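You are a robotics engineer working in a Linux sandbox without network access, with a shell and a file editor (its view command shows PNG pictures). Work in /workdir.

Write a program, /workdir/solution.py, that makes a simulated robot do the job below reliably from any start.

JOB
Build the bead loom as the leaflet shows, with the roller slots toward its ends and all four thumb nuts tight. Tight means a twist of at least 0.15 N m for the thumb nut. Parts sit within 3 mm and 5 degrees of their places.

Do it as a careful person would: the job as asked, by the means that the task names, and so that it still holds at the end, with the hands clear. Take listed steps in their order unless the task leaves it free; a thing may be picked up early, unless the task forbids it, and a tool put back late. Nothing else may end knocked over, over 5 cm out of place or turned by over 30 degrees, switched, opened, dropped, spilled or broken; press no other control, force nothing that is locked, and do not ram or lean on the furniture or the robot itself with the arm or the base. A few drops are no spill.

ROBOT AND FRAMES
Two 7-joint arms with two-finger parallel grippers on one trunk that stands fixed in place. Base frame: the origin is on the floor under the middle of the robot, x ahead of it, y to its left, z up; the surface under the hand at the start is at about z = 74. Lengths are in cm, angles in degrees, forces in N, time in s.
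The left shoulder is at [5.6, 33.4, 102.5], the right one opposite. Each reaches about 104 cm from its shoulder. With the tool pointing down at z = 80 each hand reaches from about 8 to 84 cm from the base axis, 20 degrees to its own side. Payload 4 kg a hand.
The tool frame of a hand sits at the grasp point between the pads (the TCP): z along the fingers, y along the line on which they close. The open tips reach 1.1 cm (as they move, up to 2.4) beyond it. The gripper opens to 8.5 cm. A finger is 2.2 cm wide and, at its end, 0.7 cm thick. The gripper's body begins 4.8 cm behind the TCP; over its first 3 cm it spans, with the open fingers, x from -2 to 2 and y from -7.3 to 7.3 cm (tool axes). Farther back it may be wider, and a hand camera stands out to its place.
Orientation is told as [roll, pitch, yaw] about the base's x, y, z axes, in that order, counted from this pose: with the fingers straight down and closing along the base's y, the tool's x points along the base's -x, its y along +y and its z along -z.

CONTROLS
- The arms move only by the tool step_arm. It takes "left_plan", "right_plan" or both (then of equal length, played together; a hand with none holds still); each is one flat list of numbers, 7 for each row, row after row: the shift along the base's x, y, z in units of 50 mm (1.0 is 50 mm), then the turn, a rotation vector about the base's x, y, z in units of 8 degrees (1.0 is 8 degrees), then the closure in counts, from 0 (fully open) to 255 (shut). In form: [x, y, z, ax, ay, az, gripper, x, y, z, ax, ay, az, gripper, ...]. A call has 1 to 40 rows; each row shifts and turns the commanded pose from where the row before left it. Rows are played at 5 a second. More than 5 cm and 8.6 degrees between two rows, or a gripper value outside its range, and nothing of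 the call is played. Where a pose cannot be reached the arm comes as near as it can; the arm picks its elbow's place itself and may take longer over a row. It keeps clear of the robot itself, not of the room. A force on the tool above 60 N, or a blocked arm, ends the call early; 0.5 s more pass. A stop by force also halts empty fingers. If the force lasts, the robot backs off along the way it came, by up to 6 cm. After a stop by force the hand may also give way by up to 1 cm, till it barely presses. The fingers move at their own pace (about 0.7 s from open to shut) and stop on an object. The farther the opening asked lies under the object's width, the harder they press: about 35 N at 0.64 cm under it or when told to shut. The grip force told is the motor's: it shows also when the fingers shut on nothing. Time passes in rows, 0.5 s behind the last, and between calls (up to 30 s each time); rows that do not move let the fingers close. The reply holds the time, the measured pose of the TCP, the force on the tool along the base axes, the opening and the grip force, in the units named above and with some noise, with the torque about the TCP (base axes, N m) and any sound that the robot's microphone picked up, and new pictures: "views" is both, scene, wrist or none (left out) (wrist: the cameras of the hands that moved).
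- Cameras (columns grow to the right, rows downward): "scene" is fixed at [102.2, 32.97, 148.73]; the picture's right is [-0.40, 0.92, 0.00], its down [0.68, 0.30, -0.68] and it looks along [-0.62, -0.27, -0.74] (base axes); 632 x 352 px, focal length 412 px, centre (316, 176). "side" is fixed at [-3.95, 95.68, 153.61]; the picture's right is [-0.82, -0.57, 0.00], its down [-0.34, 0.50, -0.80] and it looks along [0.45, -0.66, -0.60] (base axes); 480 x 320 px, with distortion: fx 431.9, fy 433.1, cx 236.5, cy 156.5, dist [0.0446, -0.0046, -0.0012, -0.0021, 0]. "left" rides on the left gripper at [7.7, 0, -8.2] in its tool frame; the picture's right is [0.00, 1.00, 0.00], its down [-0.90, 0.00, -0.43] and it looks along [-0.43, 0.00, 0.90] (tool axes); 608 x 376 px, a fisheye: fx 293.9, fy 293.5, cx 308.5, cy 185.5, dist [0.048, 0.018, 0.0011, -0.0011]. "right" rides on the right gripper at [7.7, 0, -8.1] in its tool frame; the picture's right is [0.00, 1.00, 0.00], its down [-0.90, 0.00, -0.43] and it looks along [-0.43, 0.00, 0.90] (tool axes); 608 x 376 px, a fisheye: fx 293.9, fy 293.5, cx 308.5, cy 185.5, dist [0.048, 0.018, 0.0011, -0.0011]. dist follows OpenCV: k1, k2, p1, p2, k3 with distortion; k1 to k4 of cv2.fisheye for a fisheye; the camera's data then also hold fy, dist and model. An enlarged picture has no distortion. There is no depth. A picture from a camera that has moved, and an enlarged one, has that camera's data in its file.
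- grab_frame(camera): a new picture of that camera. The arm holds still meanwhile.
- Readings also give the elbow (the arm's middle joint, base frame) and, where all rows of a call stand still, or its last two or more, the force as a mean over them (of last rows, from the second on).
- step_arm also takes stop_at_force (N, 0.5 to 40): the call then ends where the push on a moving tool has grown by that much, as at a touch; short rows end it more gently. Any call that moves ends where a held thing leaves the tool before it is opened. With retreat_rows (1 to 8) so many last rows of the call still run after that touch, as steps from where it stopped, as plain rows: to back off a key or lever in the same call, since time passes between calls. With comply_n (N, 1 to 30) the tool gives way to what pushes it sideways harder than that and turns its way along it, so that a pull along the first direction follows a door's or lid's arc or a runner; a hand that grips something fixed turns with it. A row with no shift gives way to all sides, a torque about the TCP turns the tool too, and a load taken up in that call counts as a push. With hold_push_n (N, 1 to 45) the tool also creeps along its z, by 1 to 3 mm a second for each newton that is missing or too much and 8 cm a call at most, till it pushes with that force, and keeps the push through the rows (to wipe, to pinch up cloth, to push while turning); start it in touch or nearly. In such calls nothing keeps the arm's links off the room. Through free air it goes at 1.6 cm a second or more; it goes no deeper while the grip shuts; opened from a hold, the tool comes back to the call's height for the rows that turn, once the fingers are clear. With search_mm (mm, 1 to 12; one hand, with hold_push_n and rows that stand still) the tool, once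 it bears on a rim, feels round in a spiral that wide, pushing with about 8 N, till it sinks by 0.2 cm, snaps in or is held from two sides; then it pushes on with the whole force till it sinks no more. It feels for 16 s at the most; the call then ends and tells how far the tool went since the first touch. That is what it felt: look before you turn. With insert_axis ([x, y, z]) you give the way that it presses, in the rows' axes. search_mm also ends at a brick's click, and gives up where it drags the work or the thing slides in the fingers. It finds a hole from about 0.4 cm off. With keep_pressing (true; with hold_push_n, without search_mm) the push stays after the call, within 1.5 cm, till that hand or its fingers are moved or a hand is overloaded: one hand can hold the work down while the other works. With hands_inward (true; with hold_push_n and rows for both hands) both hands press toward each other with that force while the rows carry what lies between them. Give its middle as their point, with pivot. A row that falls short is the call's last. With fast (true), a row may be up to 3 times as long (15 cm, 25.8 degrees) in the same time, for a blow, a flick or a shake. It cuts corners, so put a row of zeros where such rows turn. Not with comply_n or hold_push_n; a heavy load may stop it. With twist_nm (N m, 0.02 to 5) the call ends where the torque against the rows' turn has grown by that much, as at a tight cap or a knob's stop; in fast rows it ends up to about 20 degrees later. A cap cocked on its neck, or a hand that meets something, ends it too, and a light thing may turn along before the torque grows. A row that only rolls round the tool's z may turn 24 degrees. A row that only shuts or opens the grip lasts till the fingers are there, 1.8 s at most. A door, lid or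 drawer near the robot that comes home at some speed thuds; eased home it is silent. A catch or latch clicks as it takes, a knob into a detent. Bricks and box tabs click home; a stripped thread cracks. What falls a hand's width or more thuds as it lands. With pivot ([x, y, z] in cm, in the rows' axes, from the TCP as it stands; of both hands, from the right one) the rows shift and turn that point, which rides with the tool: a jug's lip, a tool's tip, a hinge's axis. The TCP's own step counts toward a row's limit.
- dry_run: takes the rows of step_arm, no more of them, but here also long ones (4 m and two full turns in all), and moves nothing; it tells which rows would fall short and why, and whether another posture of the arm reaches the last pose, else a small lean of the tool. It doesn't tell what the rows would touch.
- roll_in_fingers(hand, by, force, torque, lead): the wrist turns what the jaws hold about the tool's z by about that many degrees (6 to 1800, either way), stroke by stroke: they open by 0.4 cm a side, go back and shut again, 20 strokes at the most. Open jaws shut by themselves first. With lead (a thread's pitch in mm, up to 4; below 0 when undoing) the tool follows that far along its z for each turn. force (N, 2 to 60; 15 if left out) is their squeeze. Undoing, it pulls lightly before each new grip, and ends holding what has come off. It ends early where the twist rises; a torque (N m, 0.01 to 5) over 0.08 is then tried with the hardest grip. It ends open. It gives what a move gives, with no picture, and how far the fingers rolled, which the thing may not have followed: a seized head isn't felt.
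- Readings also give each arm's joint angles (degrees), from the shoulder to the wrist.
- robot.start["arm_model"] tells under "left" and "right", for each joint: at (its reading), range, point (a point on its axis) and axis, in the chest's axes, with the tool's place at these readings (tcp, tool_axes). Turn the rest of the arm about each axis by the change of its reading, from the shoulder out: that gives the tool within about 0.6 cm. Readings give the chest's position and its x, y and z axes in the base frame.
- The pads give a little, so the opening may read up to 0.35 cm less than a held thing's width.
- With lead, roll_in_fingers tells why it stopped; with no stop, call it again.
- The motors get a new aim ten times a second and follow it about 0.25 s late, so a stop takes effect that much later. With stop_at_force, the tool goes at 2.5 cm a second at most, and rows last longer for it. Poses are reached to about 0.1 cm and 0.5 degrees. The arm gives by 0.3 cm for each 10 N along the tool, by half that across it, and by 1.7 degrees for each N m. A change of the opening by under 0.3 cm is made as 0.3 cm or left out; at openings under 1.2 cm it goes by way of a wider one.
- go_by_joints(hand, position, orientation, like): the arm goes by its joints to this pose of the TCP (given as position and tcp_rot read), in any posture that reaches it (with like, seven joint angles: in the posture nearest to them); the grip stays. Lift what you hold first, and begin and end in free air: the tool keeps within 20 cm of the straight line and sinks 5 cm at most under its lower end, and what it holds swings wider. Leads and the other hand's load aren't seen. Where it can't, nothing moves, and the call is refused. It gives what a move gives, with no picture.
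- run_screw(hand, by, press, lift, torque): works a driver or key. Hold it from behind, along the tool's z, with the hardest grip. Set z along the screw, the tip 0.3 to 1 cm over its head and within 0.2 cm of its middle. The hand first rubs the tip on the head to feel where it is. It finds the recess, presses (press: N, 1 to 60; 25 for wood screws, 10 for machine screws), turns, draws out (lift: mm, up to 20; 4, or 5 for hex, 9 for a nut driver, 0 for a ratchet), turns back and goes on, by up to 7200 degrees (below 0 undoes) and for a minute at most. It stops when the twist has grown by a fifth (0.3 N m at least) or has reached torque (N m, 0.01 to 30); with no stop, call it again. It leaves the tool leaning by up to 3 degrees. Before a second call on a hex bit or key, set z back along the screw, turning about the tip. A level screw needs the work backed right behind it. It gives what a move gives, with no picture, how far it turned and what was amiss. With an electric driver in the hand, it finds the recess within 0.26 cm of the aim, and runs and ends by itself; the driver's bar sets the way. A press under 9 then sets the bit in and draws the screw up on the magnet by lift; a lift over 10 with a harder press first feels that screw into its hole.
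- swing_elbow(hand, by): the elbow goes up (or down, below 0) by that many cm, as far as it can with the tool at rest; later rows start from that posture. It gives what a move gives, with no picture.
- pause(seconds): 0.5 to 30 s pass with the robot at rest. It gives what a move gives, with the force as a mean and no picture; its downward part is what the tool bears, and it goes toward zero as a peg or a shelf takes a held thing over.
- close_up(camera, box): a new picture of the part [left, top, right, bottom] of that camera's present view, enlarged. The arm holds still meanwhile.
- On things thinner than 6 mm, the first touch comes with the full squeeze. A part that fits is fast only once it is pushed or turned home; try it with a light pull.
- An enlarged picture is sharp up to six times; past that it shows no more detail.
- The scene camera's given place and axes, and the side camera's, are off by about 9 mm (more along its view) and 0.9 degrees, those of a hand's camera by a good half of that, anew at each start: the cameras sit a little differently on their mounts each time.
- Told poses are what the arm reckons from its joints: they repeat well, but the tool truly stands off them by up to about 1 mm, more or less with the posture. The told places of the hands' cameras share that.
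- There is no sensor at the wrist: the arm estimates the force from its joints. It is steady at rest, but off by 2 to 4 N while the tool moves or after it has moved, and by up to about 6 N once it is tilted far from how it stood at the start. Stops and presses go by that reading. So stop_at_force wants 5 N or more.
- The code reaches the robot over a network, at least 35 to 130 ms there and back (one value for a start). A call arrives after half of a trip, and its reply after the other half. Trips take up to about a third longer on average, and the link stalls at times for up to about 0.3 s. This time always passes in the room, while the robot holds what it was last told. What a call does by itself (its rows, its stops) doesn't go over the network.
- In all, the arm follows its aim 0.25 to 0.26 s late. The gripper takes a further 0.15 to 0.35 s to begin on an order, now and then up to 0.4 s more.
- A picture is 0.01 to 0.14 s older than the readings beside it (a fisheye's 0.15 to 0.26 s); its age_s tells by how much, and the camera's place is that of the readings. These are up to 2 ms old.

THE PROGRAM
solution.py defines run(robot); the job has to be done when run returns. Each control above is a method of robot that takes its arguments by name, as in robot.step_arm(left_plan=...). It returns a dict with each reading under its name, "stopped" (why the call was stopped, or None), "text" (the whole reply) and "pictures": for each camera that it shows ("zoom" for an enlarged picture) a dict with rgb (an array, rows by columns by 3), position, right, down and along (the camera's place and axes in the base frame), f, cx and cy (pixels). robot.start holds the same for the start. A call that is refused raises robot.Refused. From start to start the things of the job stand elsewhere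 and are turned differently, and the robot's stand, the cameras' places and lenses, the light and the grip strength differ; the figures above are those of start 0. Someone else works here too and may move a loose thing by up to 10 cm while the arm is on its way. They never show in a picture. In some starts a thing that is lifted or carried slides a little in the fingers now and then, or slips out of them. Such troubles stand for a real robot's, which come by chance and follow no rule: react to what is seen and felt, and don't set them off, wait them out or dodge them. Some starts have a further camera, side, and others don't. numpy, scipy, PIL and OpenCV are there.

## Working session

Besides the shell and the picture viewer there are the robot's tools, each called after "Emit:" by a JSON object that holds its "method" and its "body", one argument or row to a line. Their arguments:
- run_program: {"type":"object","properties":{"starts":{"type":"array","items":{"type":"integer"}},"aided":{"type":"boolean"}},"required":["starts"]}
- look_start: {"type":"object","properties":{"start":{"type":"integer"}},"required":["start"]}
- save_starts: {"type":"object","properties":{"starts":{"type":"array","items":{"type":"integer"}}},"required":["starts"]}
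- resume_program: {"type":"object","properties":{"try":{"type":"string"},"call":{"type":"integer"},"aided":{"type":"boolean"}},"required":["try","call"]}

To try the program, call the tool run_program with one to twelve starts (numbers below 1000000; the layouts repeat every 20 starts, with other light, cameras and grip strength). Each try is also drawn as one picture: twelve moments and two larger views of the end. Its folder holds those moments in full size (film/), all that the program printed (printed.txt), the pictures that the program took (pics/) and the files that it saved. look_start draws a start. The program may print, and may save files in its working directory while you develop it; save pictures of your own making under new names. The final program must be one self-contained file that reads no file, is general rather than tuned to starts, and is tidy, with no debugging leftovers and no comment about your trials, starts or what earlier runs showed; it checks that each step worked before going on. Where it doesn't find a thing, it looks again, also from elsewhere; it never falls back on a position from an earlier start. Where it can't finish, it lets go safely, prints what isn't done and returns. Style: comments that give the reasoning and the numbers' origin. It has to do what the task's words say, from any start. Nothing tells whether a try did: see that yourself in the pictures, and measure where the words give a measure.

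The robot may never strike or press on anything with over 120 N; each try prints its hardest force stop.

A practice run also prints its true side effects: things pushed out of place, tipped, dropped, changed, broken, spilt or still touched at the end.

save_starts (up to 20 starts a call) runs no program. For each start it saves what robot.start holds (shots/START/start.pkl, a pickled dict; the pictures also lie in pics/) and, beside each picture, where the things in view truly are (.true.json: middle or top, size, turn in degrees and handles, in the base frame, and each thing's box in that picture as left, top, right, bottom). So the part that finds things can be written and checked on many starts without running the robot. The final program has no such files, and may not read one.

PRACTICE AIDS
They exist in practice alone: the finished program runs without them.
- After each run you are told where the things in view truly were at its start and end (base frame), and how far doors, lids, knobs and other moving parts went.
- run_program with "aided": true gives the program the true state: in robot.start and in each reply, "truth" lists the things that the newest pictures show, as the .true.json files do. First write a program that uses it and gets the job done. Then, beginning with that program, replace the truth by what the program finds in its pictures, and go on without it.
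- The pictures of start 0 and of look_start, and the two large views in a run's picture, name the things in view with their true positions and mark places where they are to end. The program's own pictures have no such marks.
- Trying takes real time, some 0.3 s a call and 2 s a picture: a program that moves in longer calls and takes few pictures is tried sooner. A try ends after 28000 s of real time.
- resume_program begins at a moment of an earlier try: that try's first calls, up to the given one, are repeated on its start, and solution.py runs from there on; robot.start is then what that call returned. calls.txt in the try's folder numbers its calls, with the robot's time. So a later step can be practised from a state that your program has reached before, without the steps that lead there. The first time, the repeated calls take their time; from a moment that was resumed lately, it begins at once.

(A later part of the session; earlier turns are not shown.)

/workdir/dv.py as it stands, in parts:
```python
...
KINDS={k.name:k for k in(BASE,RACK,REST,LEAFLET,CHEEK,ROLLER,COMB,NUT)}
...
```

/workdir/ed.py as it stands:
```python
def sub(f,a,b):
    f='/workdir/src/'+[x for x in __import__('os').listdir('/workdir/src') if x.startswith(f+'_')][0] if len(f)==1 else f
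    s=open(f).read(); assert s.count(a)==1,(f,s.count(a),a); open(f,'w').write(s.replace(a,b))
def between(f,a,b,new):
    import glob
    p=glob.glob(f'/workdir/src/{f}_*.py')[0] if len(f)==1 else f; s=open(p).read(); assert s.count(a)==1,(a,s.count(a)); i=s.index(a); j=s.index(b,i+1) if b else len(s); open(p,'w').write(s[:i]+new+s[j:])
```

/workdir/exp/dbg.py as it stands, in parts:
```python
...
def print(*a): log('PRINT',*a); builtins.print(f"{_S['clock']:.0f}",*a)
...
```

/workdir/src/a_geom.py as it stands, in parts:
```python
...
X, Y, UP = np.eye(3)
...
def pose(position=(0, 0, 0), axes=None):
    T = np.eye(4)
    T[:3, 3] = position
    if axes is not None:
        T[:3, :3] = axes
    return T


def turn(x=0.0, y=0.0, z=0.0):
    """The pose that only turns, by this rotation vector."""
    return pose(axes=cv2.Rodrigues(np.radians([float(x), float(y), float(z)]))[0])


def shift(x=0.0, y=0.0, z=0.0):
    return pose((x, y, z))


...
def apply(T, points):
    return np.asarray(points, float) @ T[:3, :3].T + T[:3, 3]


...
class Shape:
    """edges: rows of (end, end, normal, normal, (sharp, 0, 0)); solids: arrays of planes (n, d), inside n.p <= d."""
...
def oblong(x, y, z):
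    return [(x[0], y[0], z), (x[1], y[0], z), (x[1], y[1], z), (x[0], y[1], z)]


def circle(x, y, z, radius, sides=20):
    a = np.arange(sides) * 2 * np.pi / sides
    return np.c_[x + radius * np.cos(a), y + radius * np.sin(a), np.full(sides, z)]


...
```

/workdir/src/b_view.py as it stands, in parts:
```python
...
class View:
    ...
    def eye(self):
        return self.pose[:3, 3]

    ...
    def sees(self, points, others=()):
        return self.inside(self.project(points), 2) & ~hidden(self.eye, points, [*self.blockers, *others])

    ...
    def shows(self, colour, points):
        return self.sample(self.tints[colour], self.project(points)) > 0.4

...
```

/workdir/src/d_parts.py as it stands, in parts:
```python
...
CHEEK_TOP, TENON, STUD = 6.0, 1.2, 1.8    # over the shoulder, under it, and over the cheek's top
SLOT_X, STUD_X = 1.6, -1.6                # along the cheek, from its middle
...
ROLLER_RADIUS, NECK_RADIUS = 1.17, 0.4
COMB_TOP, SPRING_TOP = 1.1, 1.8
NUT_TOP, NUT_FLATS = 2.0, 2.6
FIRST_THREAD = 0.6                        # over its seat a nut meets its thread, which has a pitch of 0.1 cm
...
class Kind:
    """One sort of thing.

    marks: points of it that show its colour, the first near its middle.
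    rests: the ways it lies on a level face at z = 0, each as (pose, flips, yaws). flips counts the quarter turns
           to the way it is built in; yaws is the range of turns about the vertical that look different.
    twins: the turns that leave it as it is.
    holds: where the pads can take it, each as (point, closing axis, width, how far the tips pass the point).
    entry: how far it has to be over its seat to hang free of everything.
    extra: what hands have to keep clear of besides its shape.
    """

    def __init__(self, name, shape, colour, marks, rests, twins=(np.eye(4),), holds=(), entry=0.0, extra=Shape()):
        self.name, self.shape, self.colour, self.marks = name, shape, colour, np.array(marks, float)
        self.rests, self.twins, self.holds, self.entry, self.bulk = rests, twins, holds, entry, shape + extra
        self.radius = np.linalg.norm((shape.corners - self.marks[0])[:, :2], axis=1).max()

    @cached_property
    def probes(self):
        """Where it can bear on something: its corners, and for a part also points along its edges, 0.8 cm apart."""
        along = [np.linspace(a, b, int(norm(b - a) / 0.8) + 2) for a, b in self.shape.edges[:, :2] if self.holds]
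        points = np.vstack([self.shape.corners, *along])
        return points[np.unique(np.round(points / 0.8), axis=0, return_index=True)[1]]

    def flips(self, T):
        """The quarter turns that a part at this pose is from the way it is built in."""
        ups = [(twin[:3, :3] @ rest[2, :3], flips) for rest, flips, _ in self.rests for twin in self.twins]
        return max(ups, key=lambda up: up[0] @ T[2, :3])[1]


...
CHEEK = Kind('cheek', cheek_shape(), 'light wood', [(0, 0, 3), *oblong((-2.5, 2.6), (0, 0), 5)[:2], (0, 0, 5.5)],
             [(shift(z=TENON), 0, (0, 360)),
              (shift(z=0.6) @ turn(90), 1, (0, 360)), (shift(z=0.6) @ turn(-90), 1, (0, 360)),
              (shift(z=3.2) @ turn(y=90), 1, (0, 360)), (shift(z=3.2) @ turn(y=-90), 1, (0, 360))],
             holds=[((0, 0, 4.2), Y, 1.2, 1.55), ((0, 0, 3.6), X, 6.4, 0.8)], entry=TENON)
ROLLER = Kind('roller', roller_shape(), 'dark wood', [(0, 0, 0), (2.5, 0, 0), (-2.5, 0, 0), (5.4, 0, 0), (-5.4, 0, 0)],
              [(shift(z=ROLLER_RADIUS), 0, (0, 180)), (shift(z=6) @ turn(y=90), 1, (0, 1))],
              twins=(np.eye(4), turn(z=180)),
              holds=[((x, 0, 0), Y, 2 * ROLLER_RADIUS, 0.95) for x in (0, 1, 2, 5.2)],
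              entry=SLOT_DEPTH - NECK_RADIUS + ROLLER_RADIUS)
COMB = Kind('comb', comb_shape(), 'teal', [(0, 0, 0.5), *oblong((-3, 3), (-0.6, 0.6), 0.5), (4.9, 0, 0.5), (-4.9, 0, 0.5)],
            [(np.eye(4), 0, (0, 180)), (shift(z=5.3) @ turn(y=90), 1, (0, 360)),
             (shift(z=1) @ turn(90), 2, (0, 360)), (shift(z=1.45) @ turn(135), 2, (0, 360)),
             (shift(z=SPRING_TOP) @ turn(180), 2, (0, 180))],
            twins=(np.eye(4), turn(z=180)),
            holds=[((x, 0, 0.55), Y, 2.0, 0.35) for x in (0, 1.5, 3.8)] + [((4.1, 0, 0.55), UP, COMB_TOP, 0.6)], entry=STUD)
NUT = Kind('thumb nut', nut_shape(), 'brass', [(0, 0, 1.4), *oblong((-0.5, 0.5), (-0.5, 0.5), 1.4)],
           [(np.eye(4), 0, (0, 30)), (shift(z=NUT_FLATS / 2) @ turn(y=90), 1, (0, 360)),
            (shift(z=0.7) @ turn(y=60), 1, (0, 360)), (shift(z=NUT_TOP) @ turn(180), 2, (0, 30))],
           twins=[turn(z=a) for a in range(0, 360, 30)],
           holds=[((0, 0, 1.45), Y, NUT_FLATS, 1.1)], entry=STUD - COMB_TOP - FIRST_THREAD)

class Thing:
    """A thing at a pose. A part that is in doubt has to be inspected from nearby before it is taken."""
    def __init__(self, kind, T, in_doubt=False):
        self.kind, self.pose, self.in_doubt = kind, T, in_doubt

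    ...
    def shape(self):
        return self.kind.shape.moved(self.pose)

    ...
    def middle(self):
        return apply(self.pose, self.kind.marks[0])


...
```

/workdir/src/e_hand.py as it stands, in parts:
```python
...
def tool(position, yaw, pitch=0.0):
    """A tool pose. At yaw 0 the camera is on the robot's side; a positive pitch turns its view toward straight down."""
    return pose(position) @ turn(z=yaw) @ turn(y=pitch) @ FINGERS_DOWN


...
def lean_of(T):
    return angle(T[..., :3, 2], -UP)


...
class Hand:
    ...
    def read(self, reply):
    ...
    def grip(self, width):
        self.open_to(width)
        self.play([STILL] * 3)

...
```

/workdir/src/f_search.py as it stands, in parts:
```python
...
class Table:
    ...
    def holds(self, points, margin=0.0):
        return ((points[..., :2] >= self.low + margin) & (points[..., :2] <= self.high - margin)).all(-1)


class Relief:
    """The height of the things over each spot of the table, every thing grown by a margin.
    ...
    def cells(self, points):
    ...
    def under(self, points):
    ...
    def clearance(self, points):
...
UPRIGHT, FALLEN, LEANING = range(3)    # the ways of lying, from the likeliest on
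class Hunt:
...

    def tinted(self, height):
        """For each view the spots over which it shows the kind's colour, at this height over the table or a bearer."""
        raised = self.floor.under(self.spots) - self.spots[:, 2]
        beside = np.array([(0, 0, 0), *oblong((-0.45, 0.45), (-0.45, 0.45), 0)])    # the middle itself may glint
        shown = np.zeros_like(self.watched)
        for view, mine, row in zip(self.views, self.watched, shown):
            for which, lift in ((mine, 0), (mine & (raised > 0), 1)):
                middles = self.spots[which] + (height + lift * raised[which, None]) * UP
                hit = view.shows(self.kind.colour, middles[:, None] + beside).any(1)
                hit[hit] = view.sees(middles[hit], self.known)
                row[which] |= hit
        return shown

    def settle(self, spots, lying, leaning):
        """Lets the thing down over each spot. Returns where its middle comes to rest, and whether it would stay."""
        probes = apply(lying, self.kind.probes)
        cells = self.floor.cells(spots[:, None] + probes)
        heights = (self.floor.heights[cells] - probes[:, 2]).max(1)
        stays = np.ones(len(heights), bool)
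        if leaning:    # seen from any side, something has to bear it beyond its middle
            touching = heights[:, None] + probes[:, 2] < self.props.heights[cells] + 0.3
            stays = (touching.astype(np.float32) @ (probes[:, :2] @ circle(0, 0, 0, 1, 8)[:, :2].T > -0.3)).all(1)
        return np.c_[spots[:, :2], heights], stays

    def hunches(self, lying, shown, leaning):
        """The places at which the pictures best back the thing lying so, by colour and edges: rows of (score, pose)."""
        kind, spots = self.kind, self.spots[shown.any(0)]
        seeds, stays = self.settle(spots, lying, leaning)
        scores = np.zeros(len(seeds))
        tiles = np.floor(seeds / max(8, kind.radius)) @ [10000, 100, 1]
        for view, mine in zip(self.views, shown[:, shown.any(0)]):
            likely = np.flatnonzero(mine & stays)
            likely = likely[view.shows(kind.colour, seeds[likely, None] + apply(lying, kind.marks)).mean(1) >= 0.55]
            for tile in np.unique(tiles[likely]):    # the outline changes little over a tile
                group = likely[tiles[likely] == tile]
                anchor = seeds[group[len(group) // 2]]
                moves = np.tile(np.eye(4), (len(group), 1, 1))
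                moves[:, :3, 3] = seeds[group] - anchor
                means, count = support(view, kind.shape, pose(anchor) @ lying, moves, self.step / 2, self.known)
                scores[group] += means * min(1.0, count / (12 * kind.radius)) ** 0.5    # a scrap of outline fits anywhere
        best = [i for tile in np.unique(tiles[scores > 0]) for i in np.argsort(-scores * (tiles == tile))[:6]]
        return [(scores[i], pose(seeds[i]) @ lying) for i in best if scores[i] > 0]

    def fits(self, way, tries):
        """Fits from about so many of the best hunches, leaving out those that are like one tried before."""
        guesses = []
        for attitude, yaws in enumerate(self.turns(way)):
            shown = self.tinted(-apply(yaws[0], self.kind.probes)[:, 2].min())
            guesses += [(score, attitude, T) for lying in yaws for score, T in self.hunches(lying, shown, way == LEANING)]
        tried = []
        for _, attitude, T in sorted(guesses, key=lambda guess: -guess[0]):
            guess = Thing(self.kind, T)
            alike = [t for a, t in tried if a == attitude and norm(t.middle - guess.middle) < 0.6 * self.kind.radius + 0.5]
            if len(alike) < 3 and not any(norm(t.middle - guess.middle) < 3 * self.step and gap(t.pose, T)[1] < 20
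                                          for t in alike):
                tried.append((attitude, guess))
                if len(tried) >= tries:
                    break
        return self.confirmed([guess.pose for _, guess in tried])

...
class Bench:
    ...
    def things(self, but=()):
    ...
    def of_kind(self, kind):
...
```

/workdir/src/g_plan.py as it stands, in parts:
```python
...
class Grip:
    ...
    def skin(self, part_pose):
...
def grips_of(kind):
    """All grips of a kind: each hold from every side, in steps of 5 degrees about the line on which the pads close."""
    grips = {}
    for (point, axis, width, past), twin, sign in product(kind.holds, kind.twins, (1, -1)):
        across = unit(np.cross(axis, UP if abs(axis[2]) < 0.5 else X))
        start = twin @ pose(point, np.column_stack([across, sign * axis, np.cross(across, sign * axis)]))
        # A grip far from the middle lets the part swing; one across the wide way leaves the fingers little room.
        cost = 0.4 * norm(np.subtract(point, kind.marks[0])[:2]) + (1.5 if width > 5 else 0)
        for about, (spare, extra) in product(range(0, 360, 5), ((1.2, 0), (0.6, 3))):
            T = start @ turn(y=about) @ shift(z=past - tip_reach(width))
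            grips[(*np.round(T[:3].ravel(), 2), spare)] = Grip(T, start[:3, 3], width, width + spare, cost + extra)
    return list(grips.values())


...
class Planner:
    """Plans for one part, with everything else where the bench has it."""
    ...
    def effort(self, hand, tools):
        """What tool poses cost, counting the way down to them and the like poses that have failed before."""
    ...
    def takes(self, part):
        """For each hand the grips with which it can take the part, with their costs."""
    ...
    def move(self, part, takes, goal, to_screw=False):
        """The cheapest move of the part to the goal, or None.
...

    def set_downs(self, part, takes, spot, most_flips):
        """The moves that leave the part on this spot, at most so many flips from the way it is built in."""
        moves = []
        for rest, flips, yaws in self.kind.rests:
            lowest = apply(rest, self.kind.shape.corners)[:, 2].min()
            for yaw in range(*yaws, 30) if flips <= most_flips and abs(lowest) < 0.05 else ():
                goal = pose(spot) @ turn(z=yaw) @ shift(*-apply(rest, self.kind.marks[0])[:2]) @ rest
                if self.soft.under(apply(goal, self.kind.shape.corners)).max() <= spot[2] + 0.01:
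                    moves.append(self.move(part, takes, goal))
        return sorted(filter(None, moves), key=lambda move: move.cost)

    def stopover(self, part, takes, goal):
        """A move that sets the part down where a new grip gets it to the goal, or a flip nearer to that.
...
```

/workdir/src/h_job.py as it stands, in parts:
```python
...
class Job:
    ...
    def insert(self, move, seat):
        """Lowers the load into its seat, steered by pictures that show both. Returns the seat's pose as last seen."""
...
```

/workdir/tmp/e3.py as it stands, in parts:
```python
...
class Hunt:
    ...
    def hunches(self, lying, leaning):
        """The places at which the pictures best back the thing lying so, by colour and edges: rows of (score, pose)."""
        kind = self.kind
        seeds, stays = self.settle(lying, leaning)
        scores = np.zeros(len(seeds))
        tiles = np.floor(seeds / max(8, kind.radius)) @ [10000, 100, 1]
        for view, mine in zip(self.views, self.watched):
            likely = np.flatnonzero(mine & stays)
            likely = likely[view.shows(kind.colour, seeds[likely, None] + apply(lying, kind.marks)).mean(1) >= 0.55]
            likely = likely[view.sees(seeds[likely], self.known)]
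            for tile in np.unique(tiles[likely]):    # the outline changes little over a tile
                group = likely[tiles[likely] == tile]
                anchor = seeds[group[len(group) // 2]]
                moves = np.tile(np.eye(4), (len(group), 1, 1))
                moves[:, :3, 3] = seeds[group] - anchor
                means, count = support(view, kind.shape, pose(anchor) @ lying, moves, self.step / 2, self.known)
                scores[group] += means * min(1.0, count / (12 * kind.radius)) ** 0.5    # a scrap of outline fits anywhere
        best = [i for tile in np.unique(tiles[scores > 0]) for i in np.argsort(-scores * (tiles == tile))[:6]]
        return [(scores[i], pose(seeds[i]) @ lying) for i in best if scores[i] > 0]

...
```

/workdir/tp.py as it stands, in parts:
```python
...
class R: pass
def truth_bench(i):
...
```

View /workdir/tmp/m.png

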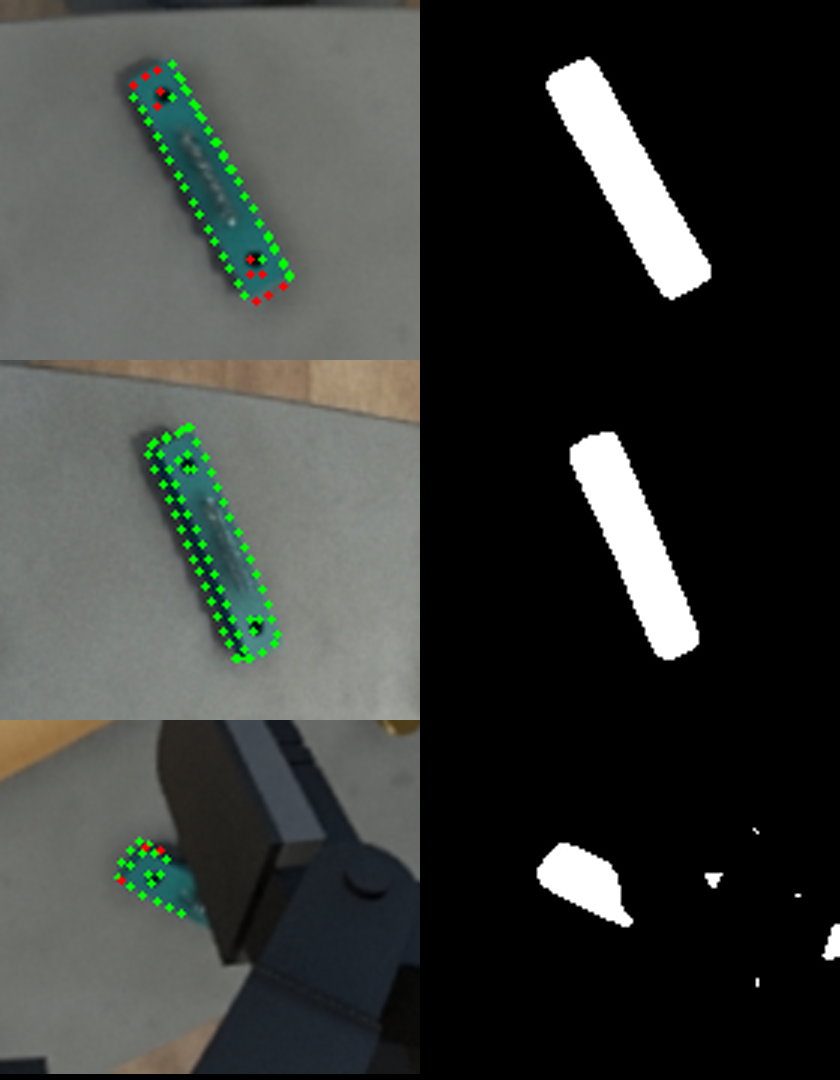

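```bash
cd /workdir; cat > tmp/e6.py <<'EOF'
import sys,re; sys.path.insert(0,'/workdir')
from ed import sub,between
between('f',"    def tinted(","    def settle(",'''    def tinted(self, height):
        """The spots that show the kind's colour at this height over the table or a bearer, and which views see them."""
        raised = self.floor.under(self.spots) - self.spots[:, 2]
        beside = np.array([(0, 0, 0), *oblong((-0.45, 0.45), (-0.45, 0.45), 0)])    # the middle itself may glint
        middles, shown = self.spots + (height + raised[:, None]) * UP, np.zeros(len(raised), bool)
        for view, mine in zip(self.views, self.watched):
            for which, points in ((mine, middles), (mine & (raised > 0), self.spots + height * UP)):
                hit = view.shows(self.kind.colour, points[which, None] + beside).any(1)
                hit[hit] = view.sees(points[which][hit], self.known)
                shown[which] |= hit
        return self.spots[shown], self.watched[:, shown] & [view.sees(middles[shown], self.known) for view in self.views]

''')
sub('f',"def hunches(self, lying, shown, leaning):","def hunches(self, lying, spots, seen, leaning):")
sub('f',"        kind, spots = self.kind, self.spots[shown.any(0)]\n","        kind = self.kind\n")
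sub('f',"zip(self.views, shown[:, shown.any(0)])","zip(self.views, seen)")
sub('f',"        best = [i for tile","        scores /= seen.sum(0) + 0.3    # the mean over the views, with a slight leaning to more of them\n        best = [i for tile")
sub('f',"            shown = self.tinted(","            spots, seen = self.tinted(")
sub('f',"            guesses += [(score, attitude, T) for lying in yaws for score, T in self.hunches(lying, shown, way == LEANING)]\n","            guesses += [(score, attitude, T) for lying in yaws\n                        for score, T in self.hunches(lying, spots, seen, way == LEANING)]\n")
EOF
python3 tmp/e6.py; (python3 tmp/reg.py 0 1 2 & python3 tmp/reg.py 3 5 9; wait) | grep -v ^base
```

```text
3 68s 15 [('leaflet', 13.9), ('cheek rack', 0.2), ('roller rest', 0.0), ('cheek', 0.2), ('cheek', 0.2), ('cheek', 0.2), ('cheek', 0.2), ('comb', 0.1), ('comb', 0.1), ('roller', 0.1), ('roller', 0.1), ('thumb nut', 0.0), ('thumb nut', 0.1), ('thumb nut', 0.0), ('thumb nut', 0.0)]
5 56s 15 [('leaflet', 14.1), ('cheek rack', 0.0), ('roller rest', 0.1), ('cheek', 0.1), ('cheek', 0.0), ('cheek', 0.0), ('cheek', 0.0), ('comb', 0.1), ('comb', 0.1), ('roller', 0.1), ('roller', 0.1), ('thumb nut', 0.1), ('thumb nut', 0.1), ('thumb nut', 0.1), ('thumb nut', 0.1)]
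9 55s 15 [('leaflet', 99), ('cheek rack', 0.1), ('roller rest', 0.1), ('cheek', 0.1), ('cheek', 0.1), ('cheek', 0.1), ('cheek', 0.0), ('comb', 0.1), ('comb', 0.1), ('roller', 0.0), ('roller', 0.0), ('thumb nut', 0.1), ('thumb nut', 0.1), ('thumb nut', 0.1), ('thumb nut', 0.1)]
0 74s 15 [('leaflet', 99), ('cheek rack', 0.1), ('roller rest', 0.0), ('cheek', 0.1), ('cheek', 0.1), ('cheek', 0.1), ('cheek', 0.2), ('comb', 0.1), ('comb', 0.1), ('roller', 0.1), ('roller', 0.1), ('thumb nut', 0.1), ('thumb nut', 0.1), ('thumb nut', 0.1), ('thumb nut', 0.0)]
1 59s 15 [('leaflet', 99), ('cheek rack', 0.1), ('roller rest', 0.1), ('cheek', 0.1), ('cheek', 0.0), ('cheek', 0.1), ('cheek', 0.0), ('comb', 0.1), ('comb', 0.2), ('roller', 0.1), ('roller', 0.1), ('thumb nut', 0.1), ('thumb nut', 0.1), ('thumb nut', 0.1), ('thumb nut', 0.0)]
2 50s 15 [('leaflet', 14.0), ('cheek rack', 0.1), ('roller rest', 0.1), ('cheek', 0.0), ('cheek', 0.1), ('cheek', 0.1), ('cheek', 0.1), ('comb', 0.1), ('comb', 0.1), ('roller', 0.1), ('roller', 0.1), ('thumb nut', 0.0), ('thumb nut', 0.0), ('thumb nut', 0.1), ('thumb nut', 0.2)]
```

```bash
cd /workdir; cat tp.py
```

```text
# offline planner test on true layouts
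from dv import *
import sys
class R: pass
def truth_bench(i):
    tr=truth(i); s=pickle.load(open(f'shots/{i}/start.pkl','rb')); r=R(); r.start=s
    hands=[Hand(r,x) for x in('left','right')]
    tb=Table.__new__(Table); tb.z=74.; lf=[t for t in tr if t['name']=='leaflet']
    b=Bench(tb); g=lambda n:[t for t in tr if t['name']==n]
    P=lambda t,z,dy: shift(*t['centre'][:2],z if z>50 else t['centre'][2]+z)@turn(z=t['yaw']+dy)
    b.set_base(P(g('loom base')[0],74,0))
    b.others=[Thing(RACK,P(t,74,90)) for t in g('cheek rack')]+[Thing(REST,P(t,74,0)) for t in g('roller rest')]+[Thing(CHEEK,P(t,75.75,0)) for t in g('loom cheek')]+[Thing(ROLLER,P(t,-.03,90)) for t in g('warp roller')]+[Thing(COMB,P(t,74,90)) for t in g('warp comb')]+[Thing(NUT,P(t,74,15)) for t in g('thumb nut')]
    near=b.base.pose[0,3]-20
    for t in lf: b.others.append(Thing(LEAFLET,P(t,74,wrap(2*t['yaw'])/2-t['yaw'] if abs(wrap(2*t['yaw']))<90 else wrap(2*(t['yaw']+90))/2-t['yaw'])@shift(-9.65))); near=b.others[-1].pose[0,3]-39
    tb.low=np.array([near,-55.]); tb.high=np.array([near+60,65.]); tb.bare=np.ones(lattice(1.,74).shape[:2],np.uint8)
    return b,hands
if __name__=='__main__':
  for i in map(int,sys.argv[1:]):
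    b,hands=truth_bench(i); t0=time.time(); out=[]
    for kind in (CHEEK,ROLLER,COMB,NUT):
        for it in range(8):
            ss=[s for s in b.seats if s.kind is kind and not s.filled]; ps=b.of_kind(kind)
            if not ss or not ps: break
            pl=[Planner(b,p,hands,[]) for p in ps]; tk=[q.takes(p) for q,p in zip(pl,ps)]
            mv=[[q.move(p,t,b.base.pose@s.pose,kind is NUT) for s in ss] for q,p,t in zip(pl,ps,tk)]
            C=np.array([[m.cost if m else 30 for m in r] for r in mv]); a,c=min(zip(*linear_sum_assignment(C)),key=lambda k:C[k])
            m=mv[a][c]
            if m:
                ss[c].filled=True; b.others.remove(ps[a]); out.append(f'{kind.name[:3]}:{m.hand.side[0]}{m.cost:.1f}'+(f'/{lean_of(ps[a].pose@m.grip.pose):.0f}' if lean_of(ps[a].pose@m.grip.pose)>1 else ''))
            else:
                m=pl[a].stopover(ps[a],tk[a],b.base.pose@ss[c].pose)
                if not m: out.append(f'FAIL {kind.name} {ps[a].middle}'); break
                out.append(f'[{m.hand.side[0]}{m.cost:.1f}/{lean_of(ps[a].pose@m.grip.pose):.0f} {ps[a].middle[:2].round()}>{m.goal[:2,3].round()}]'); ps[a].pose=m.goal
    print(i,f'{time.time()-t0:.0f}s',*out)
```

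```bash
cd /workdir; cat > tf.py <<'EOF'
# offline planner test with fallen parts
from tp import *
def job_of(b,hands):
    j=Job.__new__(Job); j.bench,j.hands,j.failures=b,hands,[]; return j
def trial(i,kind,rng):
    b,hands=truth_bench(i); order=[CHEEK,ROLLER,COMB,NUT]
    for k in order[:order.index(kind)]:
        for s in b.seats:
            if s.kind is k: s.filled=True
        b.others=[t for t in b.others if t.kind is not k]
    ss=[s for s in b.seats if s.kind is kind]; rng.shuffle(ss); ps=b.of_kind(kind)
    if len(ps)<len(ss): return None
    rng.shuffle(ps); n=rng.integers(len(ss))
    for s in ss[:n]: s.filled=True
    for p in ps[:n+1]: b.others.remove(p)
    src=ps[n].middle; dst=(b.base.pose@ss[n].pose)[:3,3]; R=Relief(74,b.things())
    for _ in range(200):
        rest,fl,_y=kind.rests[rng.choice({CHEEK:[1,2],ROLLER:[0],COMB:[0,2,3,4],NUT:[0,1,1,2,3]}[kind])]
        p=src+(dst-src)*rng.random()+rng.normal(size=3)*4
        T=shift(*p[:2],0)@turn(z=rng.random()*360)@shift(*-apply(rest,kind.marks[0])[:2])@rest
        u=R.under(apply(T,kind.probes))
        if np.ptp(u)<0.05 and u.max()<76.5 and b.table.holds(p,2): break
    else: return None
    part=Thing(kind,shift(z=u.max())@T); b.others.append(part); out=[f'{i} {kind.name} fl{fl} {part.middle.round()}']; t0=time.time()
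    goal=b.base.pose@ss[n].landing
    for it in range(5):
        pl=Planner(b,part,hands,[]); tk=pl.takes(part)
        m=pl.move(part,tk,goal,kind is NUT)
        if m: out.append(f'OK {m.cost:.1f}/{lean_of(part.pose@m.grip.pose):.0f}/{lean_of(m.goal@m.grip.pose):.0f}'); break
        m=pl.stopover(part,tk,goal)
        if not m: out.append(f'FAIL takes {[int(sum(np.isfinite(c) for _,c in v)) for v in tk.values()]}'); pickle.dump((i,b.base.pose,[s.filled for s in b.seats],[(t.kind.name,t.pose) for t in b.others]),open(f'tmp/tf_{i}_{kind.name[-3:]}.pkl','wb')); break
        out.append(f'[{m.cost:.1f}/{lean_of(part.pose@m.grip.pose):.0f}/{lean_of(m.goal@m.grip.pose):.0f} f{kind.flips(m.goal)}]'); part.pose=m.goal
    print(*out,f'{time.time()-t0:.0f}s',flush=True)
if __name__=='__main__':
    rng=np.random.default_rng(int(sys.argv[1]))
    for k in sys.argv[2:]:
        for i in range(20): trial(i,KINDS[k],rng)
EOF
(timeout 560 python3 tf.py 1 cheek roller > tmp/a.txt 2>&1 & timeout 560 python3 tf.py 1 "thumb nut" comb > tmp/b.txt 2>&1; wait); cat tmp/a.txt tmp/b.txt | sed 's/\. */ /g' | cut -c1-130
```

```text
0 cheek fl1 [61 3 77 ] [4 7/5/5 f1] [13 1/45/45 f0] OK 0 0/0/0 2s
1 cheek fl1 [71 20 75 ] FAIL takes [] 0s
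2 cheek fl1 [49 30 75 ] FAIL takes [] 0s
3 cheek fl1 [35 8 75 ] [4 2/0/0 f1] OK 11 1/45/45 1s
4 cheek fl1 [61 -5 77 ] [13 2/40/50 f0] OK 0 0/0/0 1s
5 cheek fl1 [57 -4 77 ] [13 1/45/45 f0] OK 0 0/0/0 1s
6 cheek fl1 [42 20 75 ] FAIL takes [] 0s
7 cheek fl1 [49 19 75 ] [2 3/0/0 f1] OK 11 2/50/40 1s
8 cheek fl1 [45 29 75 ] [2 9/5/5 f1] OK 11 2/45/45 1s
9 cheek fl1 [45 7 77 ] [4 2/0/0 f1] OK 11 7/55/35 1s
10 cheek fl1 [48 28 75 ] FAIL takes [] 0s
11 cheek fl1 [69 1 75 ] [5 3/10/10 f1] [13 4/35/55 f0] OK 0 0/0/0 1s
12 cheek fl1 [45 -2 77 ] [13 2/40/50 f0] OK 0 0/0/0 1s
13 cheek fl1 [66 11 75 ] OK 14 0/35/55 0s
14 cheek fl1 [39 4 75 ] [13 2/40/50 f0] OK 0 0/0/0 1s
15 cheek fl1 [53 26 75 ] FAIL takes [] 0s
16 cheek fl1 [45 3 77 ] FAIL takes [] 0s
17 cheek fl1 [48 0 77 ] [8 9/15/15 f1] [11 4/45/45 f0] OK 0 0/0/0 1s
18 cheek fl1 [51 3 77 ] OK 13 7/55/35 0s
19 cheek fl1 [37 12 75 ] FAIL takes [] 0s
0 roller fl0 [ 62 -16 76 ] OK 2 7/0/0 5s
1 roller fl0 [ 80 -16 75 ] OK 8 0/30/30 2s
2 roller fl0 [41 1 75 ] OK 2 8/0/0 3s
3 roller fl0 [ 51 -30 75 ] OK 3 1/0/0 1s
4 roller fl0 [ 70 -12 75 ] FAIL takes [] 0s
5 roller fl0 [ 70 -11 75 ] OK 4 8/15/15 3s
6 roller fl0 [ 58 -11 75 ] [4 5/5/5 f0] OK 0 0/0/0 5s
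7 roller fl0 [ 44 -32 75 ] OK 1 2/5/5 4s
8 roller fl0 [ 53 -15 76 ] OK 2 7/0/0 4s
9 roller fl0 [ 41 -22 75 ] OK 0 1/0/0 5s
10 roller fl0 [ 44 -16 75 ] OK 0 3/5/5 5s
11 roller fl0 [ 44 -29 75 ] OK 0 6/5/5 2s
12 roller fl0 [ 34 -14 75 ] OK 0 0/0/0 2s
13 roller fl0 [ 60 -22 75 ] OK 2 7/5/5 1s
14 roller fl0 [63 -6 75 ] OK 0 0/0/0 5s
15 roller fl0 [56 2 77 ] OK 2 0/0/0 3s
16 roller fl0 [ 43 -43 75 ] OK 0 3/5/5 3s
17 roller fl0 [47 -7 77 ] OK 2 0/0/0 3s
18 roller fl0 [ 39 -26 75 ] OK 1 0/10/10 2s
19 roller fl0 [ 55 -15 75 ] OK 2 4/0/0 1s
0 thumb nut fl1 [67 -0 75 ] FAIL takes [] 0s
1 thumb nut fl1 [73 18 75 ] [2 6/0/0 f1] [10 7/35/55 f0] OK 3 0/0/0 2s
2 thumb nut fl1 [35 10 75 ] [8 7/45/45 f0] OK 0 4/0/0 1s
3 thumb nut fl2 [28 -7 75 ] [10 5/45/45 f1] [8 7/45/45 f0] OK 0 1/0/0 3s
4 thumb nut fl1 [63 31 75 ] [4 2/30/30 f0] OK 2 1/0/0 1s
5 thumb nut fl1 [58 6 77 ] [6 2/30/30 f0] OK 3 1/0/0 1s
6 thumb nut fl1 [46 2 77 ] [10 8/40/50 f0] OK 0 3/0/0 1s
7 thumb nut fl2 [ 42 -22 75 ] [10 5/45/45 f1] [8 7/45/45 f0] OK 0 6/0/0 2s
8 thumb nut fl2 [ 32 -17 75 ] [10 5/45/45 f1] [8 9/40/50 f0] OK 2 1/0/0 5s
9 thumb nut fl1 [37 -2 75 ] [12 4/50/40 f0] OK 0 0/0/0 3s
10 thumb nut fl2 [36 5 77 ] [12 5/45/45 f1] [11 0/40/50 f0] OK 0 2/0/0 5s
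11 thumb nut fl1 [45 11 75 ] [14 9/35/55 f0] OK 0 4/0/0 2s
12 thumb nut fl1 [45 -9 77 ] [2 0/0/0 f1] [11 8/40/50 f0] OK 0 1/0/0 4s
13 thumb nut fl1 [57 -8 77 ] [10 7/45/45 f0] OK 0 0/0/0 2s
14 thumb nut fl1 [ 33 -17 75 ] [5 4/45/15 f0] OK 0 3/0/0 2s
15 thumb nut fl1 [49 8 75 ] FAIL takes [] 0s
16 thumb nut fl1 [36 -9 75 ] [15 5/50/40 f0] OK 0 6/0/0 2s
17 thumb nut fl2 [28 3 75 ] [10 5/45/45 f1] [8 8/45/45 f0] OK 0 3/0/0 5s
18 thumb nut fl0 [43 6 75 ] OK 2 2/0/0 0s
19 thumb nut fl1 [38 1 75 ] [11 8/28/45 f0] OK 0 4/0/0 2s
0 comb fl2 [45 11 75 ] [8 3/45/45 f1] OK 9 5/40/50 3s
1 comb fl2 [ 47 -17 75 ] FAIL takes [] 0s
2 comb fl0 [ 39 -18 74 ] OK 0 0/0/0 1s
3 comb fl2 [ 26 -18 75 ] [8 3/45/45 f1] OK 9 2/35/55 2s
4 comb fl2 [ 47 -14 75 ] [10 4/35/55 f1] OK 8 6/35/55 2s
5 comb fl2 [ 40 -25 75 ] [8 9/45/45 f1] OK 8 9/35/55 2s
6 comb fl2 [ 38 -30 75 ] [8 5/40/50 f1] OK 8 3/45/45 2s
7 comb fl0 [61 -3 74 ] OK 0 0/0/0 1s
8 comb fl0 [ 43 -18 74 ] OK 0 6/0/0 1s
9 comb fl2 [35 -8 75 ] FAIL takes [] 0s
10 comb fl0 [ 38 -15 74 ] OK 0 0/0/0 1s
11 comb fl0 [ 48 -32 74 ] FAIL takes [] 0s
12 comb fl2 [ 39 -29 75 ] FAIL takes [] 0s
13 comb fl0 [ 66 -12 74 ] OK 6 4/10/10 1s
14 comb fl2 [ 44 -21 75 ] FAIL takes [] 0s
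15 comb fl2 [41 2 75 ] FAIL takes [] 0s
16 comb fl2 [37 -8 75 ] FAIL takes [] 0s
17 comb fl2 [ 39 -29 75 ] [10 2/40/50 f1] OK 8 3/45/45 2s
18 comb fl0 [ 48 -40 74 ] OK 0 2/0/0 0s
19 comb fl2 [47 -5 77 ] [14 0/35/55 f1] OK 9 2/50/40 2s
```

```bash
cd /workdir; cat > tmp/e7.py <<'EOF'
import sys,re; sys.path.insert(0,'/workdir')
from ed import sub,between
sub('d',"    holds: where the pads can take it, each as (point, closing axis, width, how far the tips pass the point).\n",
 "    holds: where the pads can take it, each as (point, closing axis, width, how far the tips pass the point, cost).\n           The cost is for a hold that is far from the middle or small; most of those are for a fallen part.\n")
sub('d',"             holds=[((0, 0, 4.2), Y, 1.2, 1.55), ((0, 0, 3.6), X, 6.4, 0.8)], entry=TENON)",
"""             holds=[((0, 0, 4.2), Y, 1.2, 1.55, 0), ((0, 0, 3.6), X, 6.4, 0.8, 1.5), ((0, 0, 1.4), X, 6.4, 0.8, 2),
                    ((0, 0, 2.4), UP, CHEEK_TOP + TENON, 0.45, 3), ((-3.3, 0, 3), UP, CHEEK_TOP, 0.45, 4),
                    ((3.3, 0, 3), UP, CHEEK_TOP, 0.45, 5), ((0, 0, -1.3), X, 4.0, 0.45, 4),    # the tenon
                    ((STUD_X, 0, 7.35), X, 0.58, 0.45, 4)],                                    # the stud
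             entry=TENON)""")
sub('d',"holds=[((x, 0, 0), Y, 2 * ROLLER_RADIUS, 0.95) for x in (0, 1, 2, 5.2)],","holds=[((x, 0, 0), Y, 2 * ROLLER_RADIUS, 0.95, 0.4 * x) for x in (0, 1, 2, 5.2)],")
sub('d',"holds=[((x, 0, 0.55), Y, 2.0, 0.35) for x in (0, 1.5, 3.8)] + [((4.1, 0, 0.55), UP, COMB_TOP, 0.6)], entry=STUD)",
"""holds=[((x, 0, 0.55), Y, 2.0, 0.35, 0.4 * x) for x in (0, 1.5, 3.8, 5.2)]
            + [((x, 0, 0.55), UP, COMB_TOP, 0.6, 0.4 * x) for x in (4.1, 5.2)], entry=STUD)""")
sub('d',"holds=[((0, 0, 1.45), Y, NUT_FLATS, 1.1)], entry=STUD - COMB_TOP - FIRST_THREAD)","holds=[((0, 0, 1.45), Y, NUT_FLATS, 1.1, 0), ((0, 0, 1), UP, NUT_TOP, 0.9, 2)],\n           entry=STUD - COMB_TOP - FIRST_THREAD)")
sub('g',"for (point, axis, width, past), twin","for (point, axis, width, past, cost), twin")
between('g',"        # A grip far from the middle","        for about,","")
sub('g',"    def set_downs(","""    def drag(self, part):
        \"\"\"For a part that no grip gets on with: a way to draw it to where it has more room, with shut tips on its top.

        Returns the hand, its pose at the touch and the shift, or None.
        \"\"\"
        table, probes, hand_skin = self.bench.table, apply(part.pose, self.kind.probes), skin(0, 0)
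        floor, top = Relief(table.z, self.things), Relief(table.z, [part])
        level = np.abs(floor.heights - probes[:, 2].min()) < 0.4
        room = cv2.distanceTransform(level.astype(np.uint8), cv2.DIST_L2, 5) * floor.CELL
        touches = [tool(part.middle, yaw) for yaw in range(0, 360, 30)]
        touches = np.array([shift(z=-top.clearance(apply(T, hand_skin))) @ T for T in touches])
        options = []
        for way_out, length in product(circle(0, 0, 0, 1, 16), (3, 5, 8)):
            steps = np.arange(0.5, length + 0.1, 0.5)[:, None, None] * way_out
            if floor.clearance(probes + steps) < -0.4 or not table.holds(probes + steps[-1], 2).all():
                continue
            gain = min(room[floor.cells(probes + steps[-1])].min(), 3) - 0.1 * length
            for hand in self.hands:
                efforts = self.effort(hand, touches) + self.effort(hand, pose(length * way_out) @ touches)
                options += [(efforts[i] / 10 - gain, hand, touches[i], steps) for i in np.flatnonzero(np.isfinite(efforts))]
        for _, hand, T, steps in sorted(options, key=lambda option: option[0]):
            if self.hard.clearance(apply(T, hand_skin) + steps) > 0:
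                return hand, T, steps[-1, 0]
        return None

    def set_downs(""")
sub('g',"""            lowest = apply(rest, self.kind.shape.corners)[:, 2].min()
            for yaw in range(*yaws, 30) if flips <= most_flips and abs(lowest) < 0.05 else ():
""","""            for yaw in range(*yaws, 30) if flips <= most_flips else ():
""")
sub('g',"""        """+'"""'+"""The moves that leave the part on this spot, at most so many flips from the way it is built in."""+'"""'+"""
        moves = []
        for rest, flips, yaws in self.kind.rests:
""","""        """+'"""'+"""The moves that leave the part on this spot, at most so many flips from the way it is built in."""+'"""'+"""
        moves = []
        for rest, flips, yaws in self.kind.rests[:self.kind.steady]:
""")
sub('d',"def __init__(self, name, shape, colour, marks, rests, twins=(np.eye(4),), holds=(), entry=0.0, extra=Shape()):","def __init__(self, name, shape, colour, marks, rests, steady=1, twins=(np.eye(4),), holds=(), entry=0.0, extra=Shape()):")
sub('d',"        self.rests, self.twins, self.holds, self.entry, self.bulk = rests, twins, holds, entry, shape + extra\n","        self.rests, self.steady, self.twins = rests, steady, twins\n        self.holds, self.entry, self.bulk = holds, entry, shape + extra\n")
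sub('d',"    twins: the turns","    steady: on how many of them, from the first, it may be set down.\n    twins: the turns")
sub('d',"(shift(z=3.2) @ turn(y=-90), 1, (0, 360))],\n","(shift(z=3.2) @ turn(y=-90), 1, (0, 360))], steady=3,\n")
between('d',"            [(np.eye(4), 0, (0, 180)), (shift(z=5.3)","            twins=","""            [(np.eye(4), 0, (0, 180)), (shift(z=1) @ turn(90), 1, (0, 360)), (shift(z=1.45) @ turn(135), 2, (0, 360)),
             (shift(z=SPRING_TOP) @ turn(180), 2, (0, 180)), (shift(z=5.3) @ turn(y=90), 1, (0, 360))], steady=2,
""")
EOF
sed -n '/^COMB = /,/^class Thing/p' src/d_parts.py
```

```text
COMB = Kind('comb', comb_shape(), 'teal', [(0, 0, 0.5), *oblong((-3, 3), (-0.6, 0.6), 0.5), (4.9, 0, 0.5), (-4.9, 0, 0.5)],
            [(np.eye(4), 0, (0, 180)), (shift(z=5.3) @ turn(y=90), 1, (0, 360)),
             (shift(z=1) @ turn(90), 2, (0, 360)), (shift(z=1.45) @ turn(135), 2, (0, 360)),
             (shift(z=SPRING_TOP) @ turn(180), 2, (0, 180))],
            twins=(np.eye(4), turn(z=180)),
            holds=[((x, 0, 0.55), Y, 2.0, 0.35) for x in (0, 1.5, 3.8)] + [((4.1, 0, 0.55), UP, COMB_TOP, 0.6)], entry=STUD)
NUT = Kind('thumb nut', nut_shape(), 'brass', [(0, 0, 1.4), *oblong((-0.5, 0.5), (-0.5, 0.5), 1.4)],
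           [(np.eye(4), 0, (0, 30)), (shift(z=NUT_FLATS / 2) @ turn(y=90), 1, (0, 360)),
            (shift(z=0.7) @ turn(y=60), 1, (0, 360)), (shift(z=NUT_TOP) @ turn(180), 2, (0, 30))],
           twins=[turn(z=a) for a in range(0, 360, 30)],
           holds=[((0, 0, 1.45), Y, NUT_FLATS, 1.1)], entry=STUD - COMB_TOP - FIRST_THREAD)


class Thing:
```

```bash
cd /workdir; python3 - <<'EOF'
s=open('tmp/e7.py').read()
s=s[:s.index("sub('g',\"\"\"        \"\"\"+")]
exec(s)
EOF
(timeout 570 python3 tf.py 1 cheek roller > tmp/a.txt 2>&1 & timeout 570 python3 tf.py 1 "thumb nut" comb > tmp/b.txt 2>&1; wait); cat tmp/a.txt tmp/b.txt | sed 's/\. */ /g' | cut -c1-130 | grep "FAIL\|cheek\|Err\|line"
```

```text
0 cheek fl1 [61 3 77 ] [4 7/5/5 f1] [14 3/40/50 f0] OK 0 0/0/0 5s
1 cheek fl1 [71 20 75 ] [4 8/5/5 f1] OK 11 2/40/50 2s
2 cheek fl1 [49 30 75 ] [3 4/0/0 f1] OK 13 1/45/45 2s
3 cheek fl1 [35 8 75 ] OK 14 6/35/55 1s
4 cheek fl1 [61 -5 77 ] [13 2/40/50 f0] OK 0 0/0/0 2s
5 cheek fl1 [57 -4 77 ] [13 1/45/45 f0] OK 0 0/0/0 2s
6 cheek fl1 [42 20 75 ] [3 0/0/0 f1] [12 2/35/55 f0] OK 0 0/0/0 3s
7 cheek fl1 [49 19 75 ] [2 3/0/0 f1] OK 11 2/50/40 3s
8 cheek fl1 [45 29 75 ] [6 5/5/5 f1] OK 20 6/35/55 3s
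9 cheek fl1 [45 7 77 ] [4 2/0/0 f1] OK 11 7/55/35 3s
10 cheek fl1 [48 28 75 ] [3 6/5/5 f1] OK 11 4/50/40 3s
11 cheek fl1 [69 1 75 ] [5 3/10/10 f1] [13 7/40/50 f0] OK 0 0/0/0 4s
12 cheek fl1 [45 -2 77 ] OK 18 2/50/40 1s
13 cheek fl1 [66 11 75 ] OK 14 0/35/55 1s
14 cheek fl1 [39 4 75 ] [11 6/45/45 f0] OK 0 0/0/0 2s
15 cheek fl1 [53 26 75 ] [20 4/35/55 f0] OK 0 0/0/0 2s
16 cheek fl1 [45 3 77 ] [8 0/0/0 f1] OK 22 2/55/35 2s
17 cheek fl1 [48 0 77 ] [15 6/55/35 f0] OK 0 0/0/0 2s
18 cheek fl1 [51 3 77 ] OK 13 7/55/35 1s
19 cheek fl1 [37 12 75 ] [3 0/0/0 f1] OK 11 1/45/45 3s
4 roller fl0 [ 70 -12 75 ] FAIL takes [] 0s
0 thumb nut fl1 [67 -0 75 ] FAIL takes [] 0s
1 comb fl2 [ 47 -17 75 ] FAIL takes [] 0s
9 comb fl2 [35 -8 75 ] FAIL takes [] 0s
11 comb fl0 [ 48 -32 74 ] FAIL takes [] 0s
12 comb fl2 [ 39 -29 75 ] FAIL takes [] 0s
14 comb fl2 [ 44 -21 75 ] FAIL takes [] 0s
15 comb fl2 [41 2 75 ] FAIL takes [] 0s
16 comb fl2 [37 -8 75 ] FAIL takes [] 1s
```

```bash
cd /workdir && ls && wc -l src/*.py exp/*.py && cat build.sh && cat ed.py
```

```text
build.sh
dev.py
dv.py
ed.py
exp
explib.py
m7.py
m8.py
m9.py
meas1.py
meas2.py
meas3.py
meas4.py
meas5.py
meas6.py
mont.py
old
pics
runs
sheet.py
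shots
solution.py
src
start0
summ.py
td.py
tf.py
tmp
tp.py
truth.py
   210 src/a_geom.py
   132 src/b_view.py
   116 src/c_fit.py
   193 src/d_parts.py
   272 src/e_hand.py
   316 src/f_search.py
   181 src/g_plan.py
   493 src/h_job.py
    29 exp/cal.py
    99 exp/dbg.py
    29 exp/drop.py
    12 exp/h1.py
    30 exp/n1.py
    27 exp/n2.py
    29 exp/n3.py
     3 exp/o1.py
    15 exp/s1.py
     1 exp/short.py
    68 exp/t1.py
    96 exp/t2.py
  2351 total
#!/bin/bash
# usage: build.sh main.py  -> solution.py = library + main
cd /workdir; cat src/[a-y]_*.py $1 > solution.py
def sub(f,a,b):
    f='/workdir/src/'+[x for x in __import__('os').listdir('/workdir/src') if x.startswith(f+'_')][0] if len(f)==1 else f
    s=open(f).read(); assert s.count(a)==1,(f,s.count(a),a); open(f,'w').write(s.replace(a,b))
def between(f,a,b,new):
    import glob
    p=glob.glob(f'/workdir/src/{f}_*.py')[0] if len(f)==1 else f; s=open(p).read(); assert s.count(a)==1,(a,s.count(a)); i=s.index(a); j=s.index(b,i+1) if b else len(s); open(p,'w').write(s[:i]+new+s[j:])
```

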